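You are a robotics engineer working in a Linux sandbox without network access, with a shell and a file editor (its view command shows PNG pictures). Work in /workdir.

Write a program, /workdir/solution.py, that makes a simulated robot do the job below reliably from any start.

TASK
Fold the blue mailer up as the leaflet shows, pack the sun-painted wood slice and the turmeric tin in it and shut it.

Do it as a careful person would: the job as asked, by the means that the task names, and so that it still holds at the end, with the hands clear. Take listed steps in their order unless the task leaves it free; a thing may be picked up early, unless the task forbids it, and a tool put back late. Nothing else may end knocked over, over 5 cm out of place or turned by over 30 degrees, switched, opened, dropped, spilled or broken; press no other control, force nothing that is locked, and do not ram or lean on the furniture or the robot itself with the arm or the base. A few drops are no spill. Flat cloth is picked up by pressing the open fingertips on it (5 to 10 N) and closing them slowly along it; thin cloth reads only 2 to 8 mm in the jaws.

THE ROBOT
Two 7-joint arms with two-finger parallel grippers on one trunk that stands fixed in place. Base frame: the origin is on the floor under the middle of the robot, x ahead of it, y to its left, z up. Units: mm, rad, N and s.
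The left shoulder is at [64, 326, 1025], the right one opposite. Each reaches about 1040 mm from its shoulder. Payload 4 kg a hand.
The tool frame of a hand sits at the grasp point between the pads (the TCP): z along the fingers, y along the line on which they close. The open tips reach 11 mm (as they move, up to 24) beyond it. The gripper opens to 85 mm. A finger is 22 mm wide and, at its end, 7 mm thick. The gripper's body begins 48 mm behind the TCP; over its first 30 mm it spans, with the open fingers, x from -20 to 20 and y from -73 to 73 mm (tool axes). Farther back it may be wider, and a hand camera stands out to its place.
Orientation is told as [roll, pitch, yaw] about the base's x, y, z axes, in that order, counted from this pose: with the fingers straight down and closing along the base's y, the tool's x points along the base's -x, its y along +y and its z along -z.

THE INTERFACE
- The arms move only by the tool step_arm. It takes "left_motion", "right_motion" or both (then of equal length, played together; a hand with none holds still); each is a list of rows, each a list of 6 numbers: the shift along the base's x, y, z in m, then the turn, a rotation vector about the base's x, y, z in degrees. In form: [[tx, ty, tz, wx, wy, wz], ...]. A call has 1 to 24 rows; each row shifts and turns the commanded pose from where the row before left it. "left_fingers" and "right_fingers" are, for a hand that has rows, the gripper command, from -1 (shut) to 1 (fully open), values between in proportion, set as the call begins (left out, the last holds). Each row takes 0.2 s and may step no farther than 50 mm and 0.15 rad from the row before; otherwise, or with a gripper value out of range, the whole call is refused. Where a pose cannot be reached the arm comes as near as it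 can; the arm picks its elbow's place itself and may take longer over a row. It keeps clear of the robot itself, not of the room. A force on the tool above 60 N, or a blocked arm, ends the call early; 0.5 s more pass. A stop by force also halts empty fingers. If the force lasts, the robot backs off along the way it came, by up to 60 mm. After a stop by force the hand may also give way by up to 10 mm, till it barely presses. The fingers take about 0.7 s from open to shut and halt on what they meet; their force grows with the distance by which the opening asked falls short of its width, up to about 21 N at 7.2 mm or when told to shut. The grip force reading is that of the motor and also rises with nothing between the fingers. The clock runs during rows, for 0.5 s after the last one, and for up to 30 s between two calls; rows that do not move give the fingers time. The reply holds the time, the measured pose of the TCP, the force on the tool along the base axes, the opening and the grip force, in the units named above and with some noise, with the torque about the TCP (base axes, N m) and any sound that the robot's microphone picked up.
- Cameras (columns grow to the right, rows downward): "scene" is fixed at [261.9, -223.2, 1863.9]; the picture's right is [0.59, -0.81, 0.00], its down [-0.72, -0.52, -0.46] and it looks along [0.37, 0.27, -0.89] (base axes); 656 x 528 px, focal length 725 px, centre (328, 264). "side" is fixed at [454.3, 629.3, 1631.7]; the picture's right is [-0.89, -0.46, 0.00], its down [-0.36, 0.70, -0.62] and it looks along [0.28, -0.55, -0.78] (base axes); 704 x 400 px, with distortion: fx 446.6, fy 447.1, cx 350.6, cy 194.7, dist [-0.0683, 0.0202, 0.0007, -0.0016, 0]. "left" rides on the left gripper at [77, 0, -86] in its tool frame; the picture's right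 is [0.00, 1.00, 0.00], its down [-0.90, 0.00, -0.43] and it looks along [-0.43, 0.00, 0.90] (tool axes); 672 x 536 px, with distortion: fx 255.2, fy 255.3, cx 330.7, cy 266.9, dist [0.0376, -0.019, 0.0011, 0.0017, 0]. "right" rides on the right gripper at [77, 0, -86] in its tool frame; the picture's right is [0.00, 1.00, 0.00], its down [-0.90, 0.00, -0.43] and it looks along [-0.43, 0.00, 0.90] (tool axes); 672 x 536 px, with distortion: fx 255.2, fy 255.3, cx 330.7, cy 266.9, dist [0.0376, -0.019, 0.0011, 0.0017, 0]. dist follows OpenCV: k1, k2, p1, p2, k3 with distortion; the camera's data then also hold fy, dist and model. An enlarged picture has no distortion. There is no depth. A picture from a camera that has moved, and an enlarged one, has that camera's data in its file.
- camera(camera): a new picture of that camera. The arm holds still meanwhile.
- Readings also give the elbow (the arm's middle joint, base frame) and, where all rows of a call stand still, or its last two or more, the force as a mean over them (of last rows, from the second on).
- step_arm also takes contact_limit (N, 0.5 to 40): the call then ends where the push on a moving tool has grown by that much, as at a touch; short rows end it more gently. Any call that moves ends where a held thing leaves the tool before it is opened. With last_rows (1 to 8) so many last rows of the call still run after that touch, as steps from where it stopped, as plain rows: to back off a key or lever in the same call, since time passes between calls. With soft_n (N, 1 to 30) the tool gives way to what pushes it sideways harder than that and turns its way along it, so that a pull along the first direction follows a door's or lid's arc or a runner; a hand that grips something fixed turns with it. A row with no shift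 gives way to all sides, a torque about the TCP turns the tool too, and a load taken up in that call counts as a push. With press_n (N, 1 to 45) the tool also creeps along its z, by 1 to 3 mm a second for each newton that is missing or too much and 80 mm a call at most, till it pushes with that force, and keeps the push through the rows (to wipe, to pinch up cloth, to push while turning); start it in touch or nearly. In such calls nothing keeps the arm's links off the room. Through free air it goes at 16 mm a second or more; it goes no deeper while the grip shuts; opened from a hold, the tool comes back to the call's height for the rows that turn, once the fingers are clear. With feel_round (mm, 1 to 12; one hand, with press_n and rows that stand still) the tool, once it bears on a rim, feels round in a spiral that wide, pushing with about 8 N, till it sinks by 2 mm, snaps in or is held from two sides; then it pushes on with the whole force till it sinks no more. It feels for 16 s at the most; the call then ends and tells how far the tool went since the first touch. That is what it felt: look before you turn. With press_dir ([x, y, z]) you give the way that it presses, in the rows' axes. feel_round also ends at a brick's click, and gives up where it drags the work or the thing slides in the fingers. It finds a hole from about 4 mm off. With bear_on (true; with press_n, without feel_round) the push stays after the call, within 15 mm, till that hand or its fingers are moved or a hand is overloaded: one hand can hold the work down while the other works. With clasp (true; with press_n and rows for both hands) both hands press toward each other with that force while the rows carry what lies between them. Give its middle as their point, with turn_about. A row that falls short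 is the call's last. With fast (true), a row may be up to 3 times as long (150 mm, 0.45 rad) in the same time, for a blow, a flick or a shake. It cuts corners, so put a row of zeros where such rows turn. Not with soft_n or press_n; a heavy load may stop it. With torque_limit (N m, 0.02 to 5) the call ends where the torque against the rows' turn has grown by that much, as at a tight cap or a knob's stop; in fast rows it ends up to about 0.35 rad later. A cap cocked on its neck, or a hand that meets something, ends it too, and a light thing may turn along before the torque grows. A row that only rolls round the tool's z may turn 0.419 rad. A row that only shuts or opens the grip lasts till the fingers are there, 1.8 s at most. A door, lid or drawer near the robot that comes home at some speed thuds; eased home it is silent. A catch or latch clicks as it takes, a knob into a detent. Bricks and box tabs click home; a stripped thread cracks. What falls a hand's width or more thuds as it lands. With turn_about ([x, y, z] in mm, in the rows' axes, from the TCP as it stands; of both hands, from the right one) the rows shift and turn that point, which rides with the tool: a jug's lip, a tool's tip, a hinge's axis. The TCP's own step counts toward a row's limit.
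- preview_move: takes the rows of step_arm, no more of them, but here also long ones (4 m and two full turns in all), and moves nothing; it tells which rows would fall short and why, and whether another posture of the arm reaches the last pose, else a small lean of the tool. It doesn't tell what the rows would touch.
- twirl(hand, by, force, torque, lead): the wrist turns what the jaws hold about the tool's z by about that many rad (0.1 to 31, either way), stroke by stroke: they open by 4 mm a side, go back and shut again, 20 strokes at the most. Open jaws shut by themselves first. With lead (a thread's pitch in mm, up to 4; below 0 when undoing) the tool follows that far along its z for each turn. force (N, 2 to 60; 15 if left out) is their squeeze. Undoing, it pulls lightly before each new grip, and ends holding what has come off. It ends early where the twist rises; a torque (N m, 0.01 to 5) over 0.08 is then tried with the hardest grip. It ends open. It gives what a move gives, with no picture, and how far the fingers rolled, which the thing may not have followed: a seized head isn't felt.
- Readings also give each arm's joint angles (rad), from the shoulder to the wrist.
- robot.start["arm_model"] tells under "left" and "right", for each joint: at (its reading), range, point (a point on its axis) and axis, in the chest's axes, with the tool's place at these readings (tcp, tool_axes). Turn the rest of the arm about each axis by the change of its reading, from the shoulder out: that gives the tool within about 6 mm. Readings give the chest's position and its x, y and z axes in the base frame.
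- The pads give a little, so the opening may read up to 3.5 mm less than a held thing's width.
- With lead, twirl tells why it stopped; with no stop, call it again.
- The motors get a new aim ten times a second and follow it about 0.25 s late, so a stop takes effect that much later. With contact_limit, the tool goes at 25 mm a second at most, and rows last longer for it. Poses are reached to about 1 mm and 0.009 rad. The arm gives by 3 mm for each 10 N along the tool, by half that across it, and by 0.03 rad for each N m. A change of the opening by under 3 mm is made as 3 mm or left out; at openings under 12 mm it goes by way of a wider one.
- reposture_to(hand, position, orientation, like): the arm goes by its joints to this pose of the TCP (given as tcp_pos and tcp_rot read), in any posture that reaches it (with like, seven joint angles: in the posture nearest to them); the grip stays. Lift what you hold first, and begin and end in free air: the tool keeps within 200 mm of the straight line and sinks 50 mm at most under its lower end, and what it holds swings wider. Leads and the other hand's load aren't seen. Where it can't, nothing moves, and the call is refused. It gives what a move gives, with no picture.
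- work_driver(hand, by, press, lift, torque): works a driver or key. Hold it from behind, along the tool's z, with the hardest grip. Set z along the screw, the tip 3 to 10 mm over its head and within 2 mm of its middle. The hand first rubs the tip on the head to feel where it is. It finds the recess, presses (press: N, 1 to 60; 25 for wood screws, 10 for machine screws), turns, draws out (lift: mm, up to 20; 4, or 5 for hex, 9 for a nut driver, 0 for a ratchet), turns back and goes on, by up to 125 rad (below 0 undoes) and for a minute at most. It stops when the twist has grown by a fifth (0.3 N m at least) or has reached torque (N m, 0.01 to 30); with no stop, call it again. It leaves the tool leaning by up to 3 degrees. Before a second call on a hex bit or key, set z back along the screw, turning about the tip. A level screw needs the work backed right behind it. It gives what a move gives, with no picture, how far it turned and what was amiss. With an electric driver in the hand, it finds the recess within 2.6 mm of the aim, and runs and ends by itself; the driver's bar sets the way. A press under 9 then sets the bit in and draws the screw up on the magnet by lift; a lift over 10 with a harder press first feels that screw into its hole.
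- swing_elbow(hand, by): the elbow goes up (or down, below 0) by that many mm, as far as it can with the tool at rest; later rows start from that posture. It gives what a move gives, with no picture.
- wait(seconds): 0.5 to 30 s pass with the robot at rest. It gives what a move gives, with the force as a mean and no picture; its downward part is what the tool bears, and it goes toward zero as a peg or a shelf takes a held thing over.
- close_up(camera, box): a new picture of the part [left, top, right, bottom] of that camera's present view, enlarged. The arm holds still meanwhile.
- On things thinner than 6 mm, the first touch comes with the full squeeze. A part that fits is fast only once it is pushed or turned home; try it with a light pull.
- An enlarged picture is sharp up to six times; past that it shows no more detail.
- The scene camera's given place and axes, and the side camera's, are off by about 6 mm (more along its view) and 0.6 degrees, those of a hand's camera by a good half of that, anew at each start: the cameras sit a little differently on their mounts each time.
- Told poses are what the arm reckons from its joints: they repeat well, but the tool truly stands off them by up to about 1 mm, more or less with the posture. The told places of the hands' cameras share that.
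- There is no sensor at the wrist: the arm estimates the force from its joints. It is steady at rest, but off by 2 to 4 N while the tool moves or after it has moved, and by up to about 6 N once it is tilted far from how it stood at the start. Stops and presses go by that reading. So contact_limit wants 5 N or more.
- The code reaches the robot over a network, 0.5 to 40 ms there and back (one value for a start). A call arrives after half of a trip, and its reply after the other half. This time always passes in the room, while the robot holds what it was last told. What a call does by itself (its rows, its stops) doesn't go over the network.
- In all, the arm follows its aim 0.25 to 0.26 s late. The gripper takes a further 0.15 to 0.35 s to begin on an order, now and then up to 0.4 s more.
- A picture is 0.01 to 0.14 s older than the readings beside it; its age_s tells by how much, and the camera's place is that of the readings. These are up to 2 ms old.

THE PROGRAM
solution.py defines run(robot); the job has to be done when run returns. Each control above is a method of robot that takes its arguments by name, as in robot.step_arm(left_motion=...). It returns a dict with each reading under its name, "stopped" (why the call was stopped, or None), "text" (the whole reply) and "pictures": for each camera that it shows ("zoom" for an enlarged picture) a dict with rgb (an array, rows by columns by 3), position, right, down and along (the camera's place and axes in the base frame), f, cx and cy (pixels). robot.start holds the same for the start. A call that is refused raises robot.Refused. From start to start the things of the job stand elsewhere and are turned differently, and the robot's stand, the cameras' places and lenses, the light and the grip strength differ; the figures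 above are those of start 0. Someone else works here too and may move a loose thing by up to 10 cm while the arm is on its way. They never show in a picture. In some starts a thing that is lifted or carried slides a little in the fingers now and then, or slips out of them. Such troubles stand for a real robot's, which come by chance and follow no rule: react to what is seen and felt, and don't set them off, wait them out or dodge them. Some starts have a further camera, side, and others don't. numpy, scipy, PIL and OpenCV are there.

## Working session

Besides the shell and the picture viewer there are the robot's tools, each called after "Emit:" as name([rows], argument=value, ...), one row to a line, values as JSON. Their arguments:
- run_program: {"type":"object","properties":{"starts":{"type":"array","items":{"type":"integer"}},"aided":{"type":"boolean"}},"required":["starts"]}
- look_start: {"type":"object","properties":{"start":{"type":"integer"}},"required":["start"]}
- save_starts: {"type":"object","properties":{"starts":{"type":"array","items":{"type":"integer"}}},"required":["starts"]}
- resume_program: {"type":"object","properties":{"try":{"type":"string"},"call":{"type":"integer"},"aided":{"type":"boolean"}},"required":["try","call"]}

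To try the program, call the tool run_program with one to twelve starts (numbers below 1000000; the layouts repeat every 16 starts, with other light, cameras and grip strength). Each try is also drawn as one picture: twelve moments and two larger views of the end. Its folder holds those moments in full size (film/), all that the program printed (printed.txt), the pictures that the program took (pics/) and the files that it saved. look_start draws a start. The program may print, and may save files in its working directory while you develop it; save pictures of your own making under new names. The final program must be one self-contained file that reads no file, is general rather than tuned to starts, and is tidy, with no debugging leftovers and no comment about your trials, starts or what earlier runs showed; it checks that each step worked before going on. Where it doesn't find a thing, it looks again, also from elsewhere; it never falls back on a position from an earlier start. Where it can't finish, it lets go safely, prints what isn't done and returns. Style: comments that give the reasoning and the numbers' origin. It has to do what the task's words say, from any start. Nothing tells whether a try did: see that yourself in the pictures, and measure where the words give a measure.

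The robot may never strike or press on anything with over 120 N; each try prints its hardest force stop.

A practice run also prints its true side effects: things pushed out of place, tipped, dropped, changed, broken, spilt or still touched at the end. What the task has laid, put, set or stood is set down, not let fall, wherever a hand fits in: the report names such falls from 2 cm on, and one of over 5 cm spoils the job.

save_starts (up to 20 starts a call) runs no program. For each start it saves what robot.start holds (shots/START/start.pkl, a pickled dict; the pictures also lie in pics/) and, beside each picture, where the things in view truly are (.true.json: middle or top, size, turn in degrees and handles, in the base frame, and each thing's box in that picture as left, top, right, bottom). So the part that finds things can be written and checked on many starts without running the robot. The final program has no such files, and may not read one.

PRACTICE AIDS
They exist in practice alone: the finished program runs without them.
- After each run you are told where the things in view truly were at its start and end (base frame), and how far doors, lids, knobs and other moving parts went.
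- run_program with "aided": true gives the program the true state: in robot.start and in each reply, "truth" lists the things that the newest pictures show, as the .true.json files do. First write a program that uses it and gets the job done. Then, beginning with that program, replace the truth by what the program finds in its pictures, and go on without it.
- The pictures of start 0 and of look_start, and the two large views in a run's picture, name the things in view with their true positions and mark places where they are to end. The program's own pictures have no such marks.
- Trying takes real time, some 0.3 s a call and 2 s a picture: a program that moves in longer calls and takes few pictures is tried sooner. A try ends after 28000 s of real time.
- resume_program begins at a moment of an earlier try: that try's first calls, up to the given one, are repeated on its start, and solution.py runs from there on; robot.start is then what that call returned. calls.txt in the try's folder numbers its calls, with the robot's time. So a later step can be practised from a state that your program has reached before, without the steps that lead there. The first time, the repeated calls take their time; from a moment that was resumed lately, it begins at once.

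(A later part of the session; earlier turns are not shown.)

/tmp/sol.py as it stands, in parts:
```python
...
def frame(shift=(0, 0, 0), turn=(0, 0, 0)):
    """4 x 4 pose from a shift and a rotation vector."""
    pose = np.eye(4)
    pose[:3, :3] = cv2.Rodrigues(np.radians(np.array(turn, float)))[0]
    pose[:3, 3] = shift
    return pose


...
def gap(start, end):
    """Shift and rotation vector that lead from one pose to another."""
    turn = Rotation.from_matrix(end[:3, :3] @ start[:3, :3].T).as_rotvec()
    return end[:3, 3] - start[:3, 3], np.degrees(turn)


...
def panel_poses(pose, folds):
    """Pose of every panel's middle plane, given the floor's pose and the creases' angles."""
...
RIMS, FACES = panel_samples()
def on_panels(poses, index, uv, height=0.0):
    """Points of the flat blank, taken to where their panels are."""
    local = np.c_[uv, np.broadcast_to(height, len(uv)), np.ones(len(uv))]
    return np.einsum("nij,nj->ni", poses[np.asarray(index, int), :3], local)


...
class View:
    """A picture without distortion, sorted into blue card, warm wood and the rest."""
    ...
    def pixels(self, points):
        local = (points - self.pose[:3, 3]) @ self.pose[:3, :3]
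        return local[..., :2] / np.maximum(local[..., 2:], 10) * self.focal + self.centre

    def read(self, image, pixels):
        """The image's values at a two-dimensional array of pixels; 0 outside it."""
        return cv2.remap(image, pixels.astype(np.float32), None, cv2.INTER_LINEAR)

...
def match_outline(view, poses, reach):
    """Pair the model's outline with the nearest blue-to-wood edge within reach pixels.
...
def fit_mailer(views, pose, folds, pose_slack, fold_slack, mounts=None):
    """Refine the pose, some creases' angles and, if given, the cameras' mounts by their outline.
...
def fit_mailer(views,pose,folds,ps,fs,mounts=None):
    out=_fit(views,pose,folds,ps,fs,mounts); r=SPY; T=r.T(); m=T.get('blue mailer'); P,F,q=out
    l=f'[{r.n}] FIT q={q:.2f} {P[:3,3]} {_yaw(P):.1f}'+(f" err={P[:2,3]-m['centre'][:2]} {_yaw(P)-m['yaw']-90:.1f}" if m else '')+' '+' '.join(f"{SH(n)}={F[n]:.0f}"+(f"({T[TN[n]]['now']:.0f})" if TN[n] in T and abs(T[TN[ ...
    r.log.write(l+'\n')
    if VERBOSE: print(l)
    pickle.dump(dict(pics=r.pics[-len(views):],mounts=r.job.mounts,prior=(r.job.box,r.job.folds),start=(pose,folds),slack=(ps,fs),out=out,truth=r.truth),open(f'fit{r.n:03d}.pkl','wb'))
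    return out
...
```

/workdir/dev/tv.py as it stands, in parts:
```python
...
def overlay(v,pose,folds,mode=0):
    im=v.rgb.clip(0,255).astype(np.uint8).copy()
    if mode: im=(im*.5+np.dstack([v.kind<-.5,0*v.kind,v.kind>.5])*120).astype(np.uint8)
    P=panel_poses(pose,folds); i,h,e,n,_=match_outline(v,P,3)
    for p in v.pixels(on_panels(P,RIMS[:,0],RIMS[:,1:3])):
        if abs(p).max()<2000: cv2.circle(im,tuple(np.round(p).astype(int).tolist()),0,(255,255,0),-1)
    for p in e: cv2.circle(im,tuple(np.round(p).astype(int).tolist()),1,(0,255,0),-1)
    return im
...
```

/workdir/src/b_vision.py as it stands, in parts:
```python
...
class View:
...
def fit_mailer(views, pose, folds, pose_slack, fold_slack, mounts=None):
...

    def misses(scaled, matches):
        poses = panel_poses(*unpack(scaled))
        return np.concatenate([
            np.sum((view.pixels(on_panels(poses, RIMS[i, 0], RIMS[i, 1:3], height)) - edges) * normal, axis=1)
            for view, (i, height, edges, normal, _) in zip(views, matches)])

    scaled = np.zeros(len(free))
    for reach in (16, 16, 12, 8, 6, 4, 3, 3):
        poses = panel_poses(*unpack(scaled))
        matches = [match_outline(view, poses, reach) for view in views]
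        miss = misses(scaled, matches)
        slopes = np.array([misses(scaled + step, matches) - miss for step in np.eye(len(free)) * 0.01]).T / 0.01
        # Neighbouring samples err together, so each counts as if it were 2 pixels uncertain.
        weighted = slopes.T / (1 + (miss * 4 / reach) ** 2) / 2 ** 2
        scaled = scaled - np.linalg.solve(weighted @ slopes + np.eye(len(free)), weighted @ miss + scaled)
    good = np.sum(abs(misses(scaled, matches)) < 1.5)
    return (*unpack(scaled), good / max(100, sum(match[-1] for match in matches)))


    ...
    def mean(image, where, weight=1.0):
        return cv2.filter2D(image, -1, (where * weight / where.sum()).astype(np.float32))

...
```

```bash
cd /workdir; cat dev/hook.py dev/build.sh; sed -n '305,312p' src/d_job.py; awk '/^\[153\]/,0' runs/034_start0/log.txt | cut -c1-330 | head -70
```

```text
# ================= DEV HOOKS =================
import pickle, sys, time, traceback, zlib
np.set_printoptions(precision=1,suppress=True,linewidth=200)
TN={'front':'front wall','back':'back wall','lid':'lid','tuck':'tuck flap'}
for _s in('left','right'):
    TN.update({_s+' front ear':_s+' front ear',_s+' back ear':_s+' back ear',_s+' outer':_s+' outer wall',_s+' top':_s+' wall top',_s+' inner':_s+' inner wall',_s+' wing':_s+' lid wing'})
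SH=lambda n:''.join(w[0] for w in n.split()) if ' ' in n else n
class Spy:
    def __init__(s,r,n0=0):
        s.r=r; s.start=r.start; s.Refused=r.Refused; s.n=n0; s.truth=r.start.get('truth'); s.log=open('log.txt','w'); s.pics=[]; s.clock=0
    def __getattr__(s,k):
        def f(**a):
            out=getattr(s.r,k)(**a); s.n+=1
            s.truth=out.get('truth') or s.truth
            if k in('camera','close_up'): s.pics.append((a['camera'],out['pictures'][a['camera'] if k=='camera' else 'zoom'])); s.log.write(f'[{s.n}] {k} {a["camera"]}\n'); return out
            s.clock=out['clock']
            fr=[x for x in traceback.extract_stack() if x.name not in('f','move','go','go_both','fingers','take','reposture','bear_down','insist')][-1]
            l=f'[{s.n}] {out["clock"]:.0f}s {fr.name}:{fr.lineno}'
            for sd in SIDES:
                h=NAME[sd]
                if h+'_motion' in a or a.get('hand')==h:
                    d=np.array(out[h+'_tcp_pos'])-s.job.arms.aim[sd][:3,3]
                    l+=f' {h[0]} d={d} F={np.round(out[h+"_contact_force"]).astype(int)} w={out[h+"_grip_width"]} q={np.array(out[h+"_joint angles"])[[3,4,5,6]]}'
            l+=' '+s.ts()+' '+' '.join(x[:230] for x in out['text'].split('\n') if 'reach' in x or 'heard' in x or 'clear' in x)+(' STOP '+out['stopped'][:260] if out['stopped'] else '')
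            s.log.write(l+'\n'); s.log.flush()
            return out
        return f
    def T(s): return {t['name'].replace('blue mailer ',''):t for t in s.truth or []}
    def ts(s):
        T=s.T(); m=T.get('blue mailer'); o=''
        if m: o=f"| box={m['centre'][0]:.0f},{m['centre'][1]:.0f},{m['yaw']+90:.0f}"+(f",tilt{m['tilt']}" if m.get('tilt') else '')
        last=getattr(s,'_last',{}) if '_last' in s.__dict__ else {}
        for n,t in TN.items():
            if t in T and abs(T[t]['now']-last.get(n,0))>1.5: o+=f" {SH(n)}={T[t]['now']:.0f}"; last[n]=T[t]['now']
        for n in('sun-painted wood slice','turmeric tin'):
            if n in T and np.linalg.norm(np.array(T[n]['centre'])-last.get(n,0))>2: o+=f" {n[-5:]}={np.array(T[n]['centre']).astype(int)}"; last[n]=np.array(T[n]['centre'])
        s._last=last
        return o
def _yaw(T): return np.degrees(np.arctan2(T[1,0],T[0,0]))
_fit=fit_mailer
def fit_mailer(views,pose,folds,ps,fs,mounts=None):
    out=_fit(views,pose,folds,ps,fs,mounts); r=SPY; T=r.T(); m=T.get('blue mailer'); P,F,q=out
    l=f'[{r.n}] FIT q={q:.2f} {P[:3,3]} {_yaw(P):.1f}'+(f" err={P[:2,3]-m['centre'][:2]} {_yaw(P)-m['yaw']-90:.1f}" if m else '')+' '+' '.join(f"{SH(n)}={F[n]:.0f}"+(f"({T[TN[n]]['now']:.0f})" if TN[n] in T and abs(T[TN[n]]['now']-F[n])>3 else '') for n in fs)
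    r.log.write(l+'\n')
    if VERBOSE: print(l)
    pickle.dump(dict(pics=r.pics[-len(views):],mounts=r.job.mounts,prior=(r.job.box,r.job.folds),start=(pose,folds),slack=(ps,fs),out=out,truth=r.truth),open(f'fit{r.n:03d}.pkl','wb'))
    return out
_ft=find_thing
def find_thing(view,name,plane,reach):
    out=_ft(view,name,plane,reach); r=SPY; t=r.T().get('turmeric tin' if name==TIN else 'sun-painted wood slice')
    r.log.write(f'[{r.n}] THING {name} {view.camera} r={reach} {out} true={t and t["centre"]}\n')
    return out
_run=run
_attempt=Job.attempt
def run(robot):
    global SPY
    n0=RESUME[1] if RESUME else 0
    SPY=spy=Spy(robot,n0); t0=time.time()
    init=Job.__init__; steps=Job.steps; first=[0]
    def _init(job,r):
        init(job,r); spy.job=job
        if RESUME:
            st=pickle.load(open(f'/workdir/runs/{RESUME[0]}/state{n0:03d}.pkl','rb'))
            job.__dict__.update(st['job']); job.arms.aim=st['aim']; job.arms.held=st['held']; job.arms.reading=st['reading']; first[0]=st['title']
    def _steps(job):
        S=steps(job); names=[s[0] for s in S]
        if RESUME: S=S[names.index(first[0]):]
        if STOP_AT: S=S[:[s[0] for s in S].index(STOP_AT)]
        return S
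    def attempt(job,title,*a):
        rd={k:v for k,v in job.arms.reading.items() if k not in('pictures','truth')}
        pickle.dump(dict(title=title,job={k:v for k,v in job.__dict__.items() if k not in('robot','arms')},aim=job.arms.aim,held=job.arms.held,reading=rd),open(f'state{spy.n:03d}.pkl','wb'))
        spy.log.write(f'==== [{spy.n}] {title} real={time.time()-t0:.0f}\n')
        if VERBOSE: print(f'== [{spy.n}] {title}')
        return _attempt(job,title,*a)
    Job.__init__=_init; Job.steps=_steps; Job.attempt=attempt
    _run(spy); spy.log.write(f'END real={time.time()-t0:.0f}\n'); spy.log.close()
#!/bin/bash
# usage: build.sh final | build.sh dev "RESUME=None;STOP_AT=None;VERBOSE=0;TRIES=1"
cd /workdir
cat src/a_head.py src/b_vision.py src/c_arms.py src/d_job.py > /tmp/sol.py
if [ "$1" = dev ]; then cat dev/hook.py >> /tmp/sol.py; echo "RESUME=None;STOP_AT=None;VERBOSE=0" >> /tmp/sol.py; echo "$2" >> /tmp/sol.py; fi
python3 -m py_compile /tmp/sol.py && cp /tmp/sol.py solution.py
            self.go_both(corners(8, 80, 15), grip=0)
            self.go_both(corners(8, -2), step=4, limit=14)
            self.go_both(corners(0.7, -2), step=3)
            start, cage = self.box, corners(0.7, -2)
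            parts = sweep(0, 1, 1 / (1 + np.linalg.norm(shift) / 8 + abs(turn[2]) / 3))
            way = [shifted(about(start[:3, 3], turn * part) @ start, *shift * part) for part in parts]
            self.arms.move({s: [pose @ cage[s][0] for pose in way] for s in SIDES}, rest=1)
            self.box = goal
[153] camera right
[153] FIT q=0.62 [583.7  -1.4 740.6] -1.2 err=[3.7 0.6] -1.2 front=88 back=79 lfe=87(91) lbe=93 rfe=89 rbe=88(92)
==== [153] rolling the right side real=733
[154] 262s roll_side:1047 r d=[2.1 2.8 0.7] F=[-3  0 -2] w=0.0 q=[ 1.9 -0.4  0.2  0.8] | box=580,-2,0 
[155] 264s roll_side:1051 l d=[-1.2  0.9  1.1] F=[4 0 0] w=3.2 q=[1.7 0.2 0.4 1.4] | box=580,-1,0,tilt8 lo=7 
[156] 265s roll_side:1052 r d=[2.5 2.1 0.7] F=[-2 -2 -1] w=0.0 q=[ 2.  -0.4  0.1  0.8] | box=580,2,0,tilt6 lo=5 ro=3 
[157] 267s roll_side:1053 l d=[-1.2  0.5  0.9] F=[1 2 2] w=2.7 q=[1.7 0.2 0.4 1.3] r d=[2.4 3.  0.2] F=[-3  0 -3] w=0.0 q=[ 2.  -0.4  0.1  0.8] | box=580,-3,0,tilt1 lo=1 ro=19 rt=8 ri=6 
[158] 270s roll_side:1054 r d=[1.6 2.4 0.6] F=[-4 -1 -1] w=0.0 q=[ 2.  -0.5 -0.1  0.7] | box=581,-2,0 ro=69 rt=3 ri=2 
[159] 272s roll_side:1055 r d=[1.5 2.2 0.6] F=[-3  0 -1] w=50.5 q=[ 2.  -0.5 -0.1  0.7] | box=581,-2,0 ro=80 
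[160] 274s roll_side:1057 r d=[3.3 1.1 0.9] F=[-4 -4  1] w=52.1 q=[ 2.  -0.5 -0.2  0.7] | box=581,1,0 rfe=101 ro=91 rt=37 ri=11 
[161] 278s roll_side:1058 r d=[1.3 1.9 0.5] F=[-2 -2  1] w=50.8 q=[ 1.7 -0.8  0.5  0. ] | box=581,0,0 rfe=99 rbe=97 rt=72 ri=47 
[162] 280s roll_side:1060 r d=[2.3 2.2 0.5] F=[-2 -2  0] w=37.5 q=[ 1.8 -0.8  0.4  0.1] | box=581,0,0 rfe=93 rbe=95 rt=67 ri=74 
[163] 282s roll_side:1060 r d=[2.9 1.9 2. ] F=[-2 -1 -2] w=28.4 q=[ 1.8 -0.8  0.4  0.1] | box=581,0,0 ri=90  STOP stopped in row 4 (right hand): the held thing left the tool; the commanded pose is now the measured one
[164] 282s roll_side:1060 r d=[0.7 0.3 0.7] F=[0 2 0] w=28.1 q=[ 1.8 -0.8  0.4  0.1] | box=580,-1,0 rbe=92 
[165] 283s roll_side:1062 r d=[0.4 0.3 1.1] F=[-2  1  0] w=28.1 q=[ 1.8 -0.8  0.4  0.1] | box=580,-1,0 ri=95 
[166] 285s roll_side:1063 r d=[-0.  -2.2 -0.6] F=[-1 -2 -2] w=9.7 q=[ 1.8 -0.8  0.4  0.1] | box=580,1,-1 front=90 rfe=90 rbe=90 ri=112 
[167] 288s roll_side:1065 r d=[ 0.2  0.5 -0.2] F=[-3  0 -2] w=9.7 q=[ 1.8 -0.8  0.4  0.1] | box=580,-1,0 back=80 rt=63 ri=117 
[168] 289s roll_side:1066 r d=[0.5 1.  0. ] F=[-1  2 -2] w=26.5 q=[ 1.8 -0.8  0.4  0.1] | box=580,-1,0 rt=59 ri=110 
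[169] 290s roll_side:1068 r d=[ 0.7 -0.6  0.9] F=[-1  1 -1] w=26.5 q=[ 1.8 -0.7  0.5  0. ] | box=580,-1,0 rbe=88 ro=55 rt=38 ri=68 
[170] 291s roll_side:1069 r d=[-0.1  0.4  0.2] F=[-1  2  0] w=0.0 q=[ 1.8 -0.7  0.5  0. ] | box=580,-1,0 ro=41 rt=41 ri=76 
[171] 293s roll_side:1070 r d=[0.8 2.4 8.4] F=[-5  2 13] w=0.0 q=[ 1.8 -0.7  0.5  0.1] | box=580,-1,0 rbe=92 ri=79 
[172] 295s roll_side:1071 r d=[0.9 0.1 0.2] F=[-2  1  0] w=0.0 q=[ 1.9 -0.6  0.6  0.2] | box=580,-1,0 rt=37 ri=65 
[173] 298s stand_by:659 r d=[-0.   0.4  0.1] F=[-2  1 -2] w=84.8 q=[ 1.5 -0.6  1.1  2. ] | box=580,-1,0 rbe=87 
[174] camera left
[175] camera right
[175] FIT q=0.08 [623.  -10.9 740.6] -33.6 err=[43.  -9.9] -33.6 front=83(89) back=88(80) lfe=86(91) lbe=93 rfe=89 rbe=88 ro=50 rt=58 ri=68
[176] 301s stand_by:659 r d=[ 0.5 -0.   0.9] F=[-2  1 -1] w=85.3 q=[ 2.  -0.4  0.6  0.8] | box=580,-1,0 
[177] camera left
[178] camera right
[178] FIT q=0.43 [582.1 -24.8 740.6] 0.0 err=[  2.1 -23.8] 0.0 front=87 back=70(80) lfe=87(91) lbe=93 rfe=89 rbe=88 ro=91 rt=121 ri=81(65)
[179] 304s stand_by:659 r d=[ 0.3 -0.7 -0.4] F=[-1  1 -1] w=85.3 q=[ 1.2 -0.2  1.2  1.5] | box=580,-1,0 
[180] camera left
[181] camera right
[181] FIT q=0.06 [626.8 -29.6 740.6] -50.2 err=[ 46.8 -28.6] -50.2 front=88 back=84(80) lfe=87(91) lbe=93 rfe=89 rbe=89 ro=73 rt=70 ri=90
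[182] 306s stand_by:659 r d=[-0.5  0.5 -0.5] F=[ 0  1 -1] w=85.3 q=[ 0.5 -0.1  1.7  2.3] | box=580,-1,0 
[183] camera left
[184] camera right
[184] FIT q=0.13 [614.5  -5.9 740.6] -21.5 err=[34.5 -4.9] -21.5 front=85(89) back=88(80) lfe=87(91) lbe=93 rfe=89 rbe=88 ro=51 rt=51 ri=81
[185] 308s withdraw:673 l d=[-1.   2.  43.6] F=[3 2 1] w=2.7 q=[1.7 0.2 0.4 1.3] | box=580,-1,0  STOP stopped in row 3 (left hand): the force on the tool changed by as much as was asked; the commanded pose now lies on the row's line, as far along as the tool got
[186] 309s withdraw:678 l d=[0. 0. 0.] F=[3 2 1] w=18.9 q=[1.7 0.2 0.4 1.3] | box=580,-1,0 front=88 
[187] 311s withdraw:684 l d=[0.2 0.  0. ] F=[2 1 0] w=18.9 q=[1.7 0.1 0.7 1.3] | box=580,-1,0 
[188] 313s withdraw:684 r d=[ -2.6  41.  -15.4] F=[ 1  1 -1] w=84.8 q=[ 0.1 -0.1  2.   2.3] | box=580,-1,0 right hand out of reach, approached as far as the arm can: row 4 (row 4: joint 6 at its end (1 is at the shoulder); short by 15.0 mm and 0.0 rad)
[189] 314s straighten:647 l d=[-1.   0.7  0.1] F=[2 2 0] w=18.9 q=[1.3 0.1 1.4 1.6] | box=580,-1,0 
[190] 317s straighten:648 l d=[ 0.7 -0.2  0.1] F=[ 2  0 -1] w=18.9 q=[ 1.3 -0.   1.4  1.7] | box=580,-1,0 
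[191] 319s straighten:647 r d=[-0.4  0.9  0.7] F=[ 0  1 -2] w=85.3 q=[ 1.2 -0.1  1.6  2.6] | box=580,-1,0 
[192] 322s straighten:648 r d=[ 0.1 -0.3  0.2] F=[-2  1 -2] w=85.3 q=[ 1.3 -0.   1.4  1.7] | box=580,-1,0 
[193] 324s stand_by:659 l d=[ 0.  -0.1 -0.2] F=[2 1 1] w=85.3 q=[ 1.5 -0.1  1.   1.6] r d=[-0.   0.7 -0.5] F=[-1  1 -2] w=85.3 q=[ 1.5 -0.1  1.   1.6] | box=580,-1,0 
[194] camera left
[195] camera right
[195] FIT q=0.74 [582.2   0.3 740.6] -0.3 err=[2.2 1.3] -0.3 front=88 back=80 lfe=86(91) lbe=91 rfe=89 rbe=87 ro=40 rt=90(37) ri=90(65)
[196] 325s pinch:927 l d=[-0.5 -0.7  0.4] F=[2 3 1] w=34.3 q=[ 1.8 -0.2  0.6  1.7] | box=580,-1,0 
[197] 326s pinch:928 l d=[ 0.3  0.  -0.2] F=[2 2 2] w=34.3 q=[ 1.8 -0.2  0.5  1.7] | box=580,-1,0 
[198] 329s pinch:929 l d=[ 0.3 -0.1 -0. ] F=[2 2 1] w=34.3 q=[ 1.8 -0.2  0.4  1.7] | box=580,-1,0 
[199] 330s pinch:930 l d=[0.3 0.  0.1] F=[2 1 0] w=2.7 q=[ 1.8 -0.2  0.4  1.7] | box=581,-1,0 
[200] 331s hold:1009 l d=[-0.7 -0.4 -0.1] F=[3 1 0] w=3.2 q=[ 1.7 -0.2  0.4  1.7] | box=581,-1,0 front=90 
[201] 332s hold:1011 l d=[-0.3  0.7 -0.1] F=[3 1 0] w=3.2 q=[ 1.7 -0.2  0.4  1.7] | box=581,-1,0 
[202] camera left
[203] camera right
[203] FIT q=0.07 [625.1   9.5 740.6] -35.1 err=[44.1 10.5] -35.1 front=83(90) back=79 lfe=86(91) lbe=91 rfe=89 rbe=89 ro=38 rt=89 ri=89(65)
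[204] 335s stand_by:659 r d=[-0.4 -0.3  0.2] F=[ 0  1 -1] w=85.3 q=[ 2.  -0.1  0.5  0.5] | box=581,-1,0 
[205] camera left
[206] camera right
[206] FIT q=0.53 [587.2  -3.9 740.6] -0.2 err=[ 6.2 -2.9] -0.2 front=91 back=82 lfe=86(91) lbe=86(94) rfe=89 rbe=90(87) ro=44 rt=94 ri=90(65)
[207] 337s stand_by:659 r d=[-0.7  0.1 -0.9] F=[-1  2 -1] w=84.8 q=[1.2 0.2 1.2 1.2] | box=581,-1,0 
[208] camera left
[209] camera right
[209] FIT q=0.54 [585.9  -0.4 740.6] -1.0 err=[4.9 0.6] -1.0 front=88 back=80 lfe=86(91) lbe=91 rfe=89 rbe=85 ro=39 rt=81 ri=89(65)
[210] 340s stand_by:659 r d=[-0.1  0.1 -1.7] F=[ 0  2 -2] w=85.3 q=[0.5 0.2 1.7 2.2] | box=581,-1,0 
[211] camera left
[212] camera right
```

```bash
cd /workdir; ls runs/034_start0 | head -60; cat dev/tv.py dev/mont.py
```

```text
calls.txt
film
film.png
fit014.pkl
fit028.pkl
fit037.pkl
fit061.pkl
fit069.pkl
fit094.pkl
fit102.pkl
fit121.pkl
fit126.pkl
fit134.pkl
fit153.pkl
fit175.pkl
fit178.pkl
fit181.pkl
fit184.pkl
fit195.pkl
fit203.pkl
fit206.pkl
fit209.pkl
fit212.pkl
log.txt
pics
printed.txt
solution.py
state000.pkl
state014.pkl
state025.pkl
state061.pkl
state094.pkl
state121.pkl
state153.pkl
import sys,pickle,glob,time
exec(open('/workdir/src/a_head.py').read()+open('/workdir/src/b_vision.py').read())
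from PIL import Image
np.set_printoptions(precision=2,suppress=True,linewidth=170)
def overlay(v,pose,folds,mode=0):
    im=v.rgb.clip(0,255).astype(np.uint8).copy()
    if mode: im=(im*.5+np.dstack([v.kind<-.5,0*v.kind,v.kind>.5])*120).astype(np.uint8)
    P=panel_poses(pose,folds); i,h,e,n,_=match_outline(v,P,3)
    for p in v.pixels(on_panels(P,RIMS[:,0],RIMS[:,1:3])):
        if abs(p).max()<2000: cv2.circle(im,tuple(np.round(p).astype(int).tolist()),0,(255,255,0),-1)
    for p in e: cv2.circle(im,tuple(np.round(p).astype(int).tolist()),1,(0,255,0),-1)
    return im
def yaw(T): return np.degrees(np.arctan2(T[1,0],T[0,0]))
FLAT={n:0. for n in PANELS if n!='floor'}
import sys,glob,os
from PIL import Image, ImageDraw
# usage: mont.py run cols width names...
run=glob.glob(f'/workdir/runs/{int(sys.argv[1]):03d}_*')[0]; cols=int(sys.argv[2]); w=int(sys.argv[3])
fs=[]
for n in sys.argv[4:]: fs+=sorted(glob.glob(f'{run}/{n}.png'))
ims=[Image.open(f).convert('RGB') for f in fs]
h=max(int(i.size[1]*w/i.size[0]) for i in ims)
W=Image.new('RGB',(cols*w,h*((len(ims)+cols-1)//cols)))
for k,(f,i) in enumerate(zip(fs,ims)):
    i=i.resize((w,int(i.size[1]*w/i.size[0])),Image.LANCZOS); ImageDraw.Draw(i).text((3,3),os.path.basename(f)[:-4],fill=(255,255,0))
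    W.paste(i,(k%cols*w,k//cols*h))
W.save('/workdir/pics/m.png')
```

```bash
cd /workdir; grep -E "FIT|====" runs/034_start0/log.txt | head -20 | cut -c1-200; awk '/==== \[94\]/,/==== \[153\]/' runs/034_start0/log.txt | grep -v camera | sed -E 's/ q=\[[^]]*\]//g' | cut -c1-170 | grep -E "back=|front=|be=|fe="
```

```text
==== [0] finding the mailer and the things real=0
[14] FIT q=0.99 [623.2   9.1 740.6] 0.8 err=[1.2 0.1] -0.2 
==== [14] making room round the blank real=51
==== [25] folding the front wall real=86
[28] FIT q=0.99 [623.4   9.  740.6] 0.8 err=[1.4 0. ] -0.2 
[37] FIT q=0.99 [568.   -0.4 740.6] -0.4 err=[2.  0.6] -0.4 
[61] FIT q=0.98 [566.4  -0.8 740.6] -2.4 err=[1.4 1.2] -0.4 front=88 lfe=-13 rfe=-14
==== [61] folding the back wall real=256
[69] FIT q=0.95 [588.9  -0.4 779.1] 20.2 err=[1.9 1.6] 0.2 front=51 lfe=-14 rfe=-13
[94] FIT q=0.80 [581.1  -2.2 740.6] 19.0 err=[1.1 0.8] -0.0 front=75 back=86 lfe=-9 lbe=-4(-11) rfe=-10 rbe=-8
==== [94] folding the left ears real=438
[102] FIT q=0.77 [587.5   0.9 740.6] 0.8 err=[3.5 0.9] 0.8 front=89 back=82 lfe=-10 lbe=-10 rfe=-10 rbe=-4(-8)
[121] FIT q=0.69 [586.1   1.1 740.6] 0.5 err=[2.1 1.1] 0.5 front=89 back=80 lfe=89 lbe=89(94) rfe=-10 rbe=-5
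==== [121] folding the right ears real=589
[126] FIT q=0.90 [585.2   0.8 740.6] 0.0 err=[1.2 0.8] 0.0 front=88 back=80 lfe=88(91) lbe=88(94) rfe=-10 rbe=-8
[134] FIT q=0.71 [585.2  -0.9 740.6] -1.4 err=[5.2 1.1] -1.4 front=87 back=81 lfe=88(91) lbe=93 rfe=-9 rbe=-7
[153] FIT q=0.62 [583.7  -1.4 740.6] -1.2 err=[3.7 0.6] -1.2 front=88 back=79 lfe=87(91) lbe=93 rfe=89 rbe=88(92)
==== [153] rolling the right side real=733
[175] FIT q=0.08 [623.  -10.9 740.6] -33.6 err=[43.  -9.9] -33.6 front=83(89) back=88(80) lfe=86(91) lbe=93 rfe=89 rbe=88 ro=50 rt=58 ri=68
[178] FIT q=0.43 [582.1 -24.8 740.6] 0.0 err=[  2.1 -23.8] 0.0 front=87 back=70(80) lfe=87(91) lbe=93 rfe=89 rbe=88 ro=91 rt=121 ri=81(65)
[96] 173s pinch:928 r d=[1.  2.  0.5] F=[ 0  1 -1] w=33.5 | box=580,-3,19 back=86 
[99] 178s hold:1009 r d=[0.5 2.2 1. ] F=[-2  1 -2] w=3.2 | box=583,-2,19 front=89 back=82 
[102] FIT q=0.77 [587.5   0.9 740.6] 0.8 err=[3.5 0.9] 0.8 front=89 back=82 lfe=-10 lbe=-10 rfe=-10 rbe=-4(-8)
[103] 182s fold_flap:1023 l d=[-0.1 -0.2  0.6] F=[1 2 0] w=0.0 | box=584,0,0 back=81 
[104] 185s fold_flap:1024 l d=[-0.6 -0.   0. ] F=[ 0  4 -1] w=0.0 | box=585,-1,-1 lfe=52 
[105] 187s fold_flap:1025 l d=[0.1 0.9 0.1] F=[ 2  2 -2] w=0.0 | box=584,-1,0 lfe=76 
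[106] 188s fold_flap:1026 l d=[-0.4  0.3  0.5] F=[ 2  2 -2] w=35.9 | box=584,-1,0 lfe=82 
[107] 190s fold_flap:1027 l d=[-0.2  0.2 -0.1] F=[3 4 0] w=35.9 | box=584,-1,0 lfe=140 
[108] 192s fold_flap:1028 l d=[-1.1 -1.  -0.4] F=[0 1 0] w=7.3 | box=585,-1,-1 lfe=172 
[109] 194s fold_flap:1030 l d=[ 0.5 -0.   0.3] F=[1 2 1] w=36.5 | box=584,0,0 lfe=138 
[110] 196s fold_flap:1031 l d=[-0.8  0.5 -0.3] F=[1 1 0] w=35.9 | box=584,0,0 lfe=91 
[112] 200s fold_flap:1024 l d=[-0.5  0.6 -0.2] F=[4 3 0] w=0.0 | box=582,0,1 back=88 lbe=49 
[113] 201s fold_flap:1025 l d=[-0.7  0.7  0.6] F=[ 1  4 -2] w=0.0 | box=584,-1,0,tilt4 front=93 back=78 lbe=76 
[114] 203s fold_flap:1026 l d=[-0.7  0.9  0.4] F=[ 1  4 -2] w=35.9 | box=583,0,0,tilt2 front=91 back=83 lbe=82 
[115] 205s fold_flap:1027 l d=[-1.4  0.   0.5] F=[1 3 1] w=35.9 | box=584,-1,0 front=89 back=80 lbe=135 
[116] 207s fold_flap:1028 l d=[-0.8 -0.3  0.2] F=[ 0  2 -1] w=7.3 | box=584,0,0 back=88 lbe=172 
[117] 208s fold_flap:1030 l d=[-1.1  0.4  0.6] F=[2 2 1] w=35.9 | box=584,0,0 back=84 lbe=138 
[118] 211s fold_flap:1031 l d=[-0.8  0.2  0.5] F=[ 3  0 -1] w=35.9 | box=584,0,0 back=80 lbe=94 
[121] FIT q=0.69 [586.1   1.1 740.6] 0.5 err=[2.1 1.1] 0.5 front=89 back=80 lfe=89 lbe=89(94) rfe=-10 rbe=-5
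[126] FIT q=0.90 [585.2   0.8 740.6] 0.0 err=[1.2 0.8] 0.0 front=88 back=80 lfe=88(91) lbe=88(94) rfe=-10 rbe=-8
[130] 224s pinch:930 l d=[-1.6  1.1  0.3] F=[2 3 1] w=3.2 | box=583,0,0 front=87 
[131] 225s hold:1009 l d=[-1.7  0.7  0.6] F=[2 3 0] w=3.2 | box=583,-1,0 front=89 
[134] FIT q=0.71 [585.2  -0.9 740.6] -1.4 err=[5.2 1.1] -1.4 front=87 back=81 lfe=88(91) lbe=93 rfe=-9 rbe=-7
[136] 230s fold_flap:1024 r d=[1.  2.5 0.9] F=[-4  0 -2] w=0.0 | box=582,-1,1 rfe=59 
[137] 232s fold_flap:1025 r d=[1.4 1.6 1. ] F=[-3  0 -1] w=0.0 | box=580,-2,0 rfe=87 
[139] 235s fold_flap:1027 r d=[0.8 2.5 0.2] F=[-3  0  0] w=35.9 | box=580,-2,0 rfe=141 
[140] 237s fold_flap:1028 r d=[-0.6  3.1  0.1] F=[-5  0 -1] w=8.1 | box=583,-1,1 rfe=172 
[141] 238s fold_flap:1030 r d=[0.9 2.1 0.5] F=[-3  0 -2] w=35.9 | box=580,-2,0 rfe=140 
[142] 241s fold_flap:1031 r d=[0.7 1.8 0.9] F=[-3  1 -1] w=35.6 | box=580,-2,0 rfe=92 
[144] 246s fold_flap:1024 r d=[0.7 1.3 0.4] F=[-2  0 -2] w=0.0 | box=578,-2,-1 back=87 rbe=50 
[145] 248s fold_flap:1025 r d=[1.  2.5 0.4] F=[-3  0 -1] w=0.0 | box=580,-1,0,tilt3 front=93 back=78 rbe=83 
[146] 249s fold_flap:1026 r d=[1.5 2.7 0.3] F=[-2  1 -1] w=35.9 | box=579,-2,-1 front=90 back=82 rbe=88 
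[147] 251s fold_flap:1027 r d=[1.5 3.  1.1] F=[-4 -1  0] w=35.9 | box=580,-2,0 back=76 rbe=142 
[148] 253s fold_flap:1028 r d=[-0.5  3.8  0.7] F=[-6  0 -1] w=7.6 | box=583,-1,0 front=88 back=89 rbe=172 
[149] 254s fold_flap:1030 r d=[1.  3.  1.2] F=[-4  0 -2] w=36.7 | box=580,-2,0 back=81 rbe=143 
[150] 257s fold_flap:1031 r d=[1.1 2.9 1.2] F=[-4  2 -2] w=36.7 | box=580,-2,0 back=78 rbe=92 
[153] FIT q=0.62 [583.7  -1.4 740.6] -1.2 err=[3.7 0.6] -1.2 front=88 back=79 lfe=87(91) lbe=93 rfe=89 rbe=88(92)
```

```bash
cd /workdir; cat > dev/ov.py <<'E'
exec(open('/workdir/dev/tv.py').read())
def load(run,n):
    d=pickle.load(open(glob.glob(f'/workdir/runs/{run:03d}_*')[0]+f'/fit{n:03d}.pkl','rb'))
    V=[]
    for c,p in d['pics']:
        v=View(c,p); v.mount=d['mounts'].get(c,np.eye(4)); V.append(v)
    return d,V
TN={'front':'front wall','back':'back wall','lid':'lid','tuck':'tuck flap'}
for _s in('left','right'):
    TN.update({_s+' front ear':_s+' front ear',_s+' back ear':_s+' back ear',_s+' outer':_s+' outer wall',_s+' top':_s+' wall top',_s+' inner':_s+' inner wall',_s+' wing':_s+' lid wing'})
def truth(d,z=740.):
    T={t['name'].replace('blue mailer ',''):t for t in d['truth']}
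    m=T.get('blue mailer'); F=dict(d['out'][1])
    for n,t in TN.items():
        if t in T: F[n]=T[t]['now']
    return (frame((*m['centre'][:2],z),(0,0,m['yaw']+90)) if m else None),F,T
if __name__=='__main__' and len(sys.argv)>2:
    d,V=load(int(sys.argv[1]),int(sys.argv[2])); mode=sys.argv[3] if len(sys.argv)>3 else 'out'
    P,F=(truth(d)[:2] if mode=='true' else d['out'][:2])
    Image.fromarray(np.hstack([overlay(v,P,F) for v in V[-2:]])).save('/workdir/pics/m.png')
E
python3 dev/ov.py 34 153 true; python3 - <<'E'
exec(open('/workdir/dev/ov.py').read().split("if __name__")[0])
d,V=load(34,153); P,F,T=truth(d); print(T['blue mailer']); print({k:(m[:3,3],gap(np.eye(4),m)[1]) for k,m in d['mounts'].items()})
E
```

```text
{'name': 'blue mailer', 'centre': [580.0, -2.0, 742.0], 'size': [166.0, 103.0, 3.0], 'yaw': -90.0, 'tilt': 0, 'foot_top_z': [740.0, 743.0]}
{'left': (array([ 3.02, -6.67,  3.18]), array([-0.09,  0.45,  0.22])), 'right': (array([-0.41, -1.64,  3.94]), array([ 0.14, -0.22,  0.09]))}
```

View /workdir/pics/m.png

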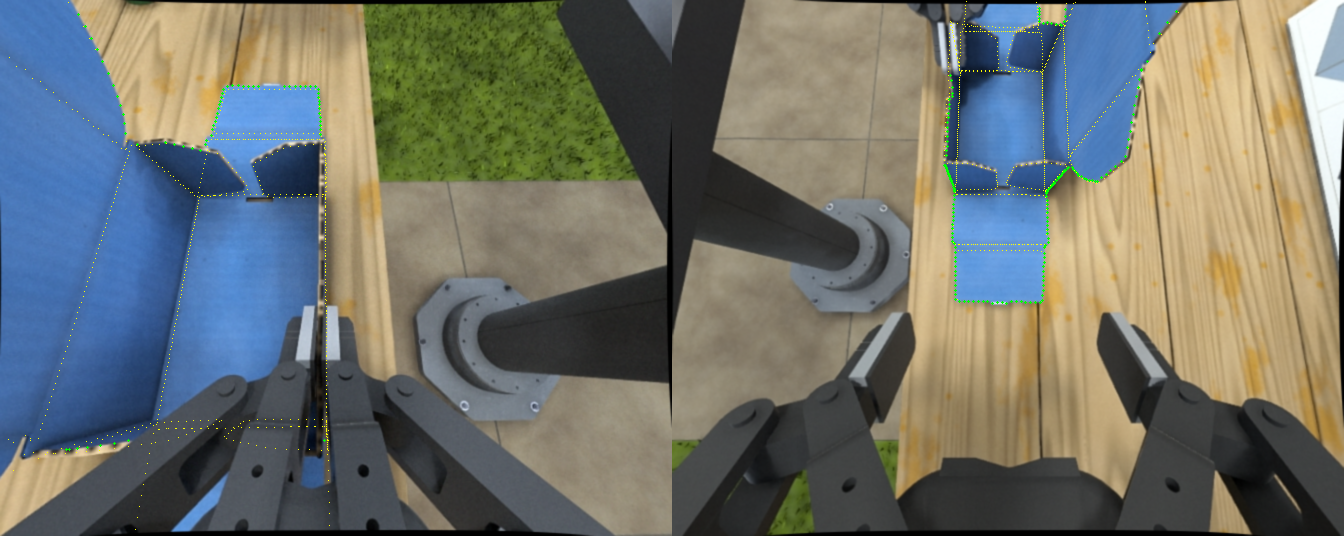

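```bash
cd /workdir; cat > /tmp/a.py <<'E'
exec(open('/workdir/dev/ov.py').read().split("if __name__")[0])
for n in (94,102,121,126,134,153):
    d,V=load(34,n); P,F,T=truth(d)
    def show(tag,o): print(n,tag,'q=%.2f'%o[2],o[0][:3,3]-P[:3,3],'%.1f'%(yaw(o[0])-yaw(P)),' '.join(f"{k}={o[1][k]:.0f}({F[k]:.0f})" for k in ('front','back','lid','tuck')))
    print('start',d['start'][0][:3,3]-P[:3,3],yaw(d['start'][0])-yaw(P))
    show('orig',d['out'])
    P1=P.copy(); P1[2,3]=740.6
    show('fromtrue',fit_mailer(V,P1,F,*d['slack']))
    show('fromprior',fit_mailer(V,d['prior'][0],d['prior'][1],*d['slack']))
    show('+lid',fit_mailer(V,P1,F,d['slack'][0],{**d['slack'][1],'lid':4}))
    for v in V: show(' only '+v.camera,fit_mailer([v],P1,F,*d['slack']))
E
python3 /tmp/a.py; grep -n STOP runs/034_start0/log.txt | sed -E 's/ q=\[[^]]*\]//g'| cut -c1-260 | head
```

```text
start [-4.   -0.48  0.57] 0.7395664321866313
94 orig q=0.80 [1.13 0.82 0.57] -0.0 front=75(75) back=86(86) lid=0(0) tuck=0(-0)
94 fromtrue q=0.84 [1.1  0.87 0.6 ] -0.1 front=75(75) back=86(86) lid=0(0) tuck=0(-0)
94 fromprior q=0.82 [1.22 0.85 0.57] -0.1 front=75(75) back=86(86) lid=0(0) tuck=0(-0)
94 +lid q=0.84 [1.12 0.82 0.6 ] -0.1 front=75(75) back=85(86) lid=1(0) tuck=0(-0)
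94  only left q=0.78 [1.69 0.55 0.6 ] -0.1 front=75(75) back=83(86) lid=0(0) tuck=0(-0)
94  only right q=0.93 [0.9  1.11 0.6 ] -0.0 front=75(75) back=86(86) lid=0(0) tuck=0(-0)
start [20.   -0.45  0.57] 7.739566432186628
102 orig q=0.77 [3.53 0.88 0.57] 0.8 front=89(89) back=82(81) lid=0(1) tuck=0(0)
102 fromtrue q=0.81 [2.36 0.97 0.6 ] 0.4 front=89(89) back=81(81) lid=1(1) tuck=0(0)
102 fromprior q=0.77 [2.64 0.82 0.57] 0.5 front=89(89) back=82(81) lid=0(1) tuck=0(0)
102 +lid q=0.81 [2.89 0.94 0.6 ] 0.6 front=89(89) back=82(81) lid=-1(1) tuck=0(0)
102  only left q=0.97 [1.87 0.18 0.6 ] 0.1 front=90(89) back=81(81) lid=1(1) tuck=0(0)
102  only right q=0.86 [1.76 2.57 0.6 ] 0.4 front=89(89) back=81(81) lid=1(1) tuck=0(0)
start [ 9.53 -2.12  0.57] 2.7552563552164364
121 orig q=0.69 [2.13 1.09 0.57] 0.5 front=89(89) back=80(80) lid=0(0) tuck=0(0)
121 fromtrue q=0.73 [1.65 1.64 0.6 ] 0.3 front=89(89) back=80(80) lid=0(0) tuck=0(0)
121 fromprior q=0.75 [1.89 1.47 0.57] 0.4 front=89(89) back=80(80) lid=0(0) tuck=0(0)
121 +lid q=0.72 [1.76 1.62 0.6 ] 0.3 front=89(89) back=80(80) lid=-0(0) tuck=0(0)
121  only left q=0.91 [1.26 0.51 0.6 ] 0.1 front=89(89) back=80(80) lid=0(0) tuck=0(0)
121  only right q=0.63 [2.26 3.36 0.6 ] 0.4 front=91(89) back=80(80) lid=0(0) tuck=0(0)
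start [2.13 1.09 0.57] 0.4590595951062265
126 orig q=0.90 [1.25 0.84 0.57] 0.0 front=88(88) back=80(80) lid=0(0) tuck=0(0)
126 fromtrue q=0.91 [1.23 0.9  0.6 ] 0.0 front=88(88) back=80(80) lid=0(0) tuck=0(0)
126 fromprior q=0.90 [1.25 0.84 0.57] 0.0 front=88(88) back=80(80) lid=0(0) tuck=0(0)
126 +lid q=0.91 [1.19 0.9  0.6 ] 0.0 front=88(88) back=80(80) lid=1(0) tuck=0(0)
126  only left q=0.86 [1.3  0.59 0.6 ] 0.0 front=88(88) back=80(80) lid=0(0) tuck=0(0)
126  only right q=0.93 [0.79 1.09 0.6 ] 0.2 front=88(88) back=80(80) lid=0(0) tuck=0(0)
start [16.    4.55  0.57] -6.260433567813371
134 orig q=0.71 [5.19 1.05 0.57] -1.4 front=87(90) back=81(80) lid=0(0) tuck=0(0)
134 fromtrue q=0.83 [2.02 0.63 0.6 ] -0.4 front=89(90) back=80(80) lid=0(0) tuck=0(0)
134 fromprior q=0.68 [4.65 1.07 0.57] -1.2 front=87(90) back=81(80) lid=0(0) tuck=0(0)
134 +lid q=0.72 [3.54 1.04 0.6 ] -0.9 front=88(90) back=80(80) lid=-0(0) tuck=0(0)
134  only left q=0.82 [ 2.33 -0.94  0.6 ] -0.4 front=89(90) back=79(80) lid=0(0) tuck=0(0)
134  only right q=0.94 [1.15 1.56 0.6 ] -0.3 front=90(90) back=79(80) lid=0(0) tuck=0(0)
start [10.19  4.05  0.57] -3.363316442389029
153 orig q=0.62 [3.67 0.62 0.57] -1.2 front=88(89) back=79(78) lid=0(0) tuck=0(0)
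153 fromtrue q=0.80 [ 1.41 -0.02  0.6 ] -0.4 front=89(89) back=78(78) lid=0(0) tuck=0(0)
153 fromprior q=0.66 [3.41 0.37 0.57] -1.1 front=88(89) back=79(78) lid=0(0) tuck=0(0)
153 +lid q=0.79 [ 1.22 -0.19  0.6 ] -0.4 front=89(89) back=77(78) lid=1(0) tuck=0(0)
153  only left q=0.72 [ 1.89 -1.48  0.6 ] -0.4 front=89(89) back=77(78) lid=0(0) tuck=0(0)
153  only right q=0.90 [0.8  0.42 0.6 ] -0.3 front=90(89) back=77(78) lid=0(0) tuck=0(0)
57:[44] 76s scoop_front:922 l d=[-0.3 -0.5 -1.9] F=[ 2  2 -2] w=67.5 | box=568,-1,1,tilt1  STOP stopped in row 5 (left hand): the held thing left the tool; the commanded pose is now the measured one
106:[90] 167s fold_back:995 l d=[  6.5 -20.1 -39.2] F=[ 1  1 -2] w=68.3 | box=580,-3,19 rfe=-9  STOP stopped in row 3 (left hand): the held thing left the tool; the commanded pose is now the measured one
188:[163] 282s roll_side:1060 r d=[2.9 1.9 2. ] F=[-2 -1 -2] w=28.4 | box=581,0,0 ri=90  STOP stopped in row 4 (right hand): the held thing left the tool; the commanded pose is now the measured one
214:[185] 308s withdraw:673 l d=[-1.   2.  43.6] F=[3 2 1] w=2.7 | box=580,-1,0  STOP stopped in row 3 (left hand): the force on the tool changed by as much as was asked; the commanded pose now lies on the row's line, as far along as the tool got
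247:[213] 341s withdraw:673 l d=[-0.1  0.4 43.2] F=[2 2 1] w=2.7 | box=581,-1,0  STOP stopped in row 2 (left hand): the force on the tool changed by as much as was asked; the commanded pose now lies on the row's line, as far along as the tool got
```

```bash
cd /workdir; cat > /tmp/b.py <<'E'
import re
src=open('/workdir/dev/ov.py').read().split("if __name__")[0]
exec(src)
vis=open('/workdir/src/b_vision.py').read()
rng=np.random.default_rng(0)
cases=[]
for n in (94,102,121,134,153):
    d,V=load(34,n); P,F,T=truth(d); P[2,3]=740.6
    for k in range(5):
        F1={a:(b+rng.normal()*4 if a in d['slack'][1] else b) for a,b in F.items()}
        cases.append((n,V,P,P@frame((*rng.normal(size=2)*5,0),(0,0,rng.normal()*2)),F1,d['slack']))
def test(tag,*subs):
    s=vis
    for a,b in subs:
        assert a in s,a
        s=s.replace(a,b)
    g=dict(globals()); exec(s,g); E=[]; t=time.time()
    for n,V,P,P1,F1,sl in cases:
        o=g['fit_mailer'](V,P1,F1,*sl); E.append([*(o[0][:2,3]-P[:2,3]-(1.2,.7)),yaw(o[0])-yaw(P),o[2]])
    E=np.array(E); print(tag,'rms',np.sqrt((E[:,:3]**2).mean(0)),'max',abs(E[:,:3]).max(0),'q',E[:,3].mean().round(2),E[:,3].min().round(2),'t',round((time.time()-t)/len(cases),2))
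S="(16, 16, 12, 8, 6, 4, 3, 3)"
test('base')
test('long',(S,"(16, 16, 16, 12, 12, 12, 8, 8, 8, 6, 6, 6, 4, 4, 3, 3)"))
test('soft',("miss * 4 / reach","miss * 2 / reach"))
test('soft long',("miss * 4 / reach","miss * 2 / reach"),(S,"(16, 16, 16, 12, 12, 12, 8, 8, 8, 6, 6, 6, 4, 4, 3, 3)"))
test('soft long 24',("miss * 4 / reach","miss * 2 / reach"),(S,"(24, 24, 16, 16, 12, 12, 8, 8, 8, 6, 6, 6, 4, 4, 3, 3)"))
test('soft1 long 24',("miss * 4 / reach","miss * 1.2 / reach"),(S,"(24, 24, 16, 16, 12, 12, 8, 8, 8, 6, 6, 6, 4, 4, 3, 3)"))
E
python3 /tmp/b.py
```

```text
base rms [1.33 0.54 0.54] max [3.39 1.12 1.19] q 0.75 0.55 t 0.05
long rms [1.43 0.57 0.54] max [3.75 1.17 1.31] q 0.76 0.57 t 0.09
soft rms [1.63 0.52 0.63] max [3.5  0.94 1.2 ] q 0.75 0.6 t 0.05
soft long rms [1.74 0.54 0.66] max [3.65 0.92 1.25] q 0.78 0.69 t 0.1
soft long 24 rms [1.74 0.53 0.67] max [3.64 0.92 1.24] q 0.77 0.7 t 0.09
soft1 long 24 rms [1.93 0.49 0.73] max [3.81 0.84 1.27] q 0.77 0.66 t 0.09
```

```bash
cd /workdir; cat > /tmp/c.py <<'E'
exec(open('/workdir/dev/ov.py').read().split("if __name__")[0])
d,V=load(34,134); P,F,T=truth(d); P=frame((1.2,.7,.6))@P
out=[]
for v in V:
    im=cv2.resize(v.rgb.clip(0,255).astype(np.uint8),None,fx=2,fy=2)
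    Ps=panel_poses(P,F); i,h,e,n,_=match_outline(v,Ps,12)
    sp=v.pixels(on_panels(Ps,RIMS[i,0],RIMS[i,1:3],h))
    for a,b in zip(sp,e):
        m=np.linalg.norm(a-b); c=(0,255,0) if m<1.2 else (255,0,0)
        cv2.line(im,tuple(np.round(a*2+.5).astype(int).tolist()),tuple(np.round(b*2+.5).astype(int).tolist()),c,2)
    out.append(im)
Image.fromarray(np.hstack([out[0][100:1000,:760],out[1][:900,400:1100]])).save('/workdir/pics/m.png')
E
python3 /tmp/c.py
```

```text
(no output)
```

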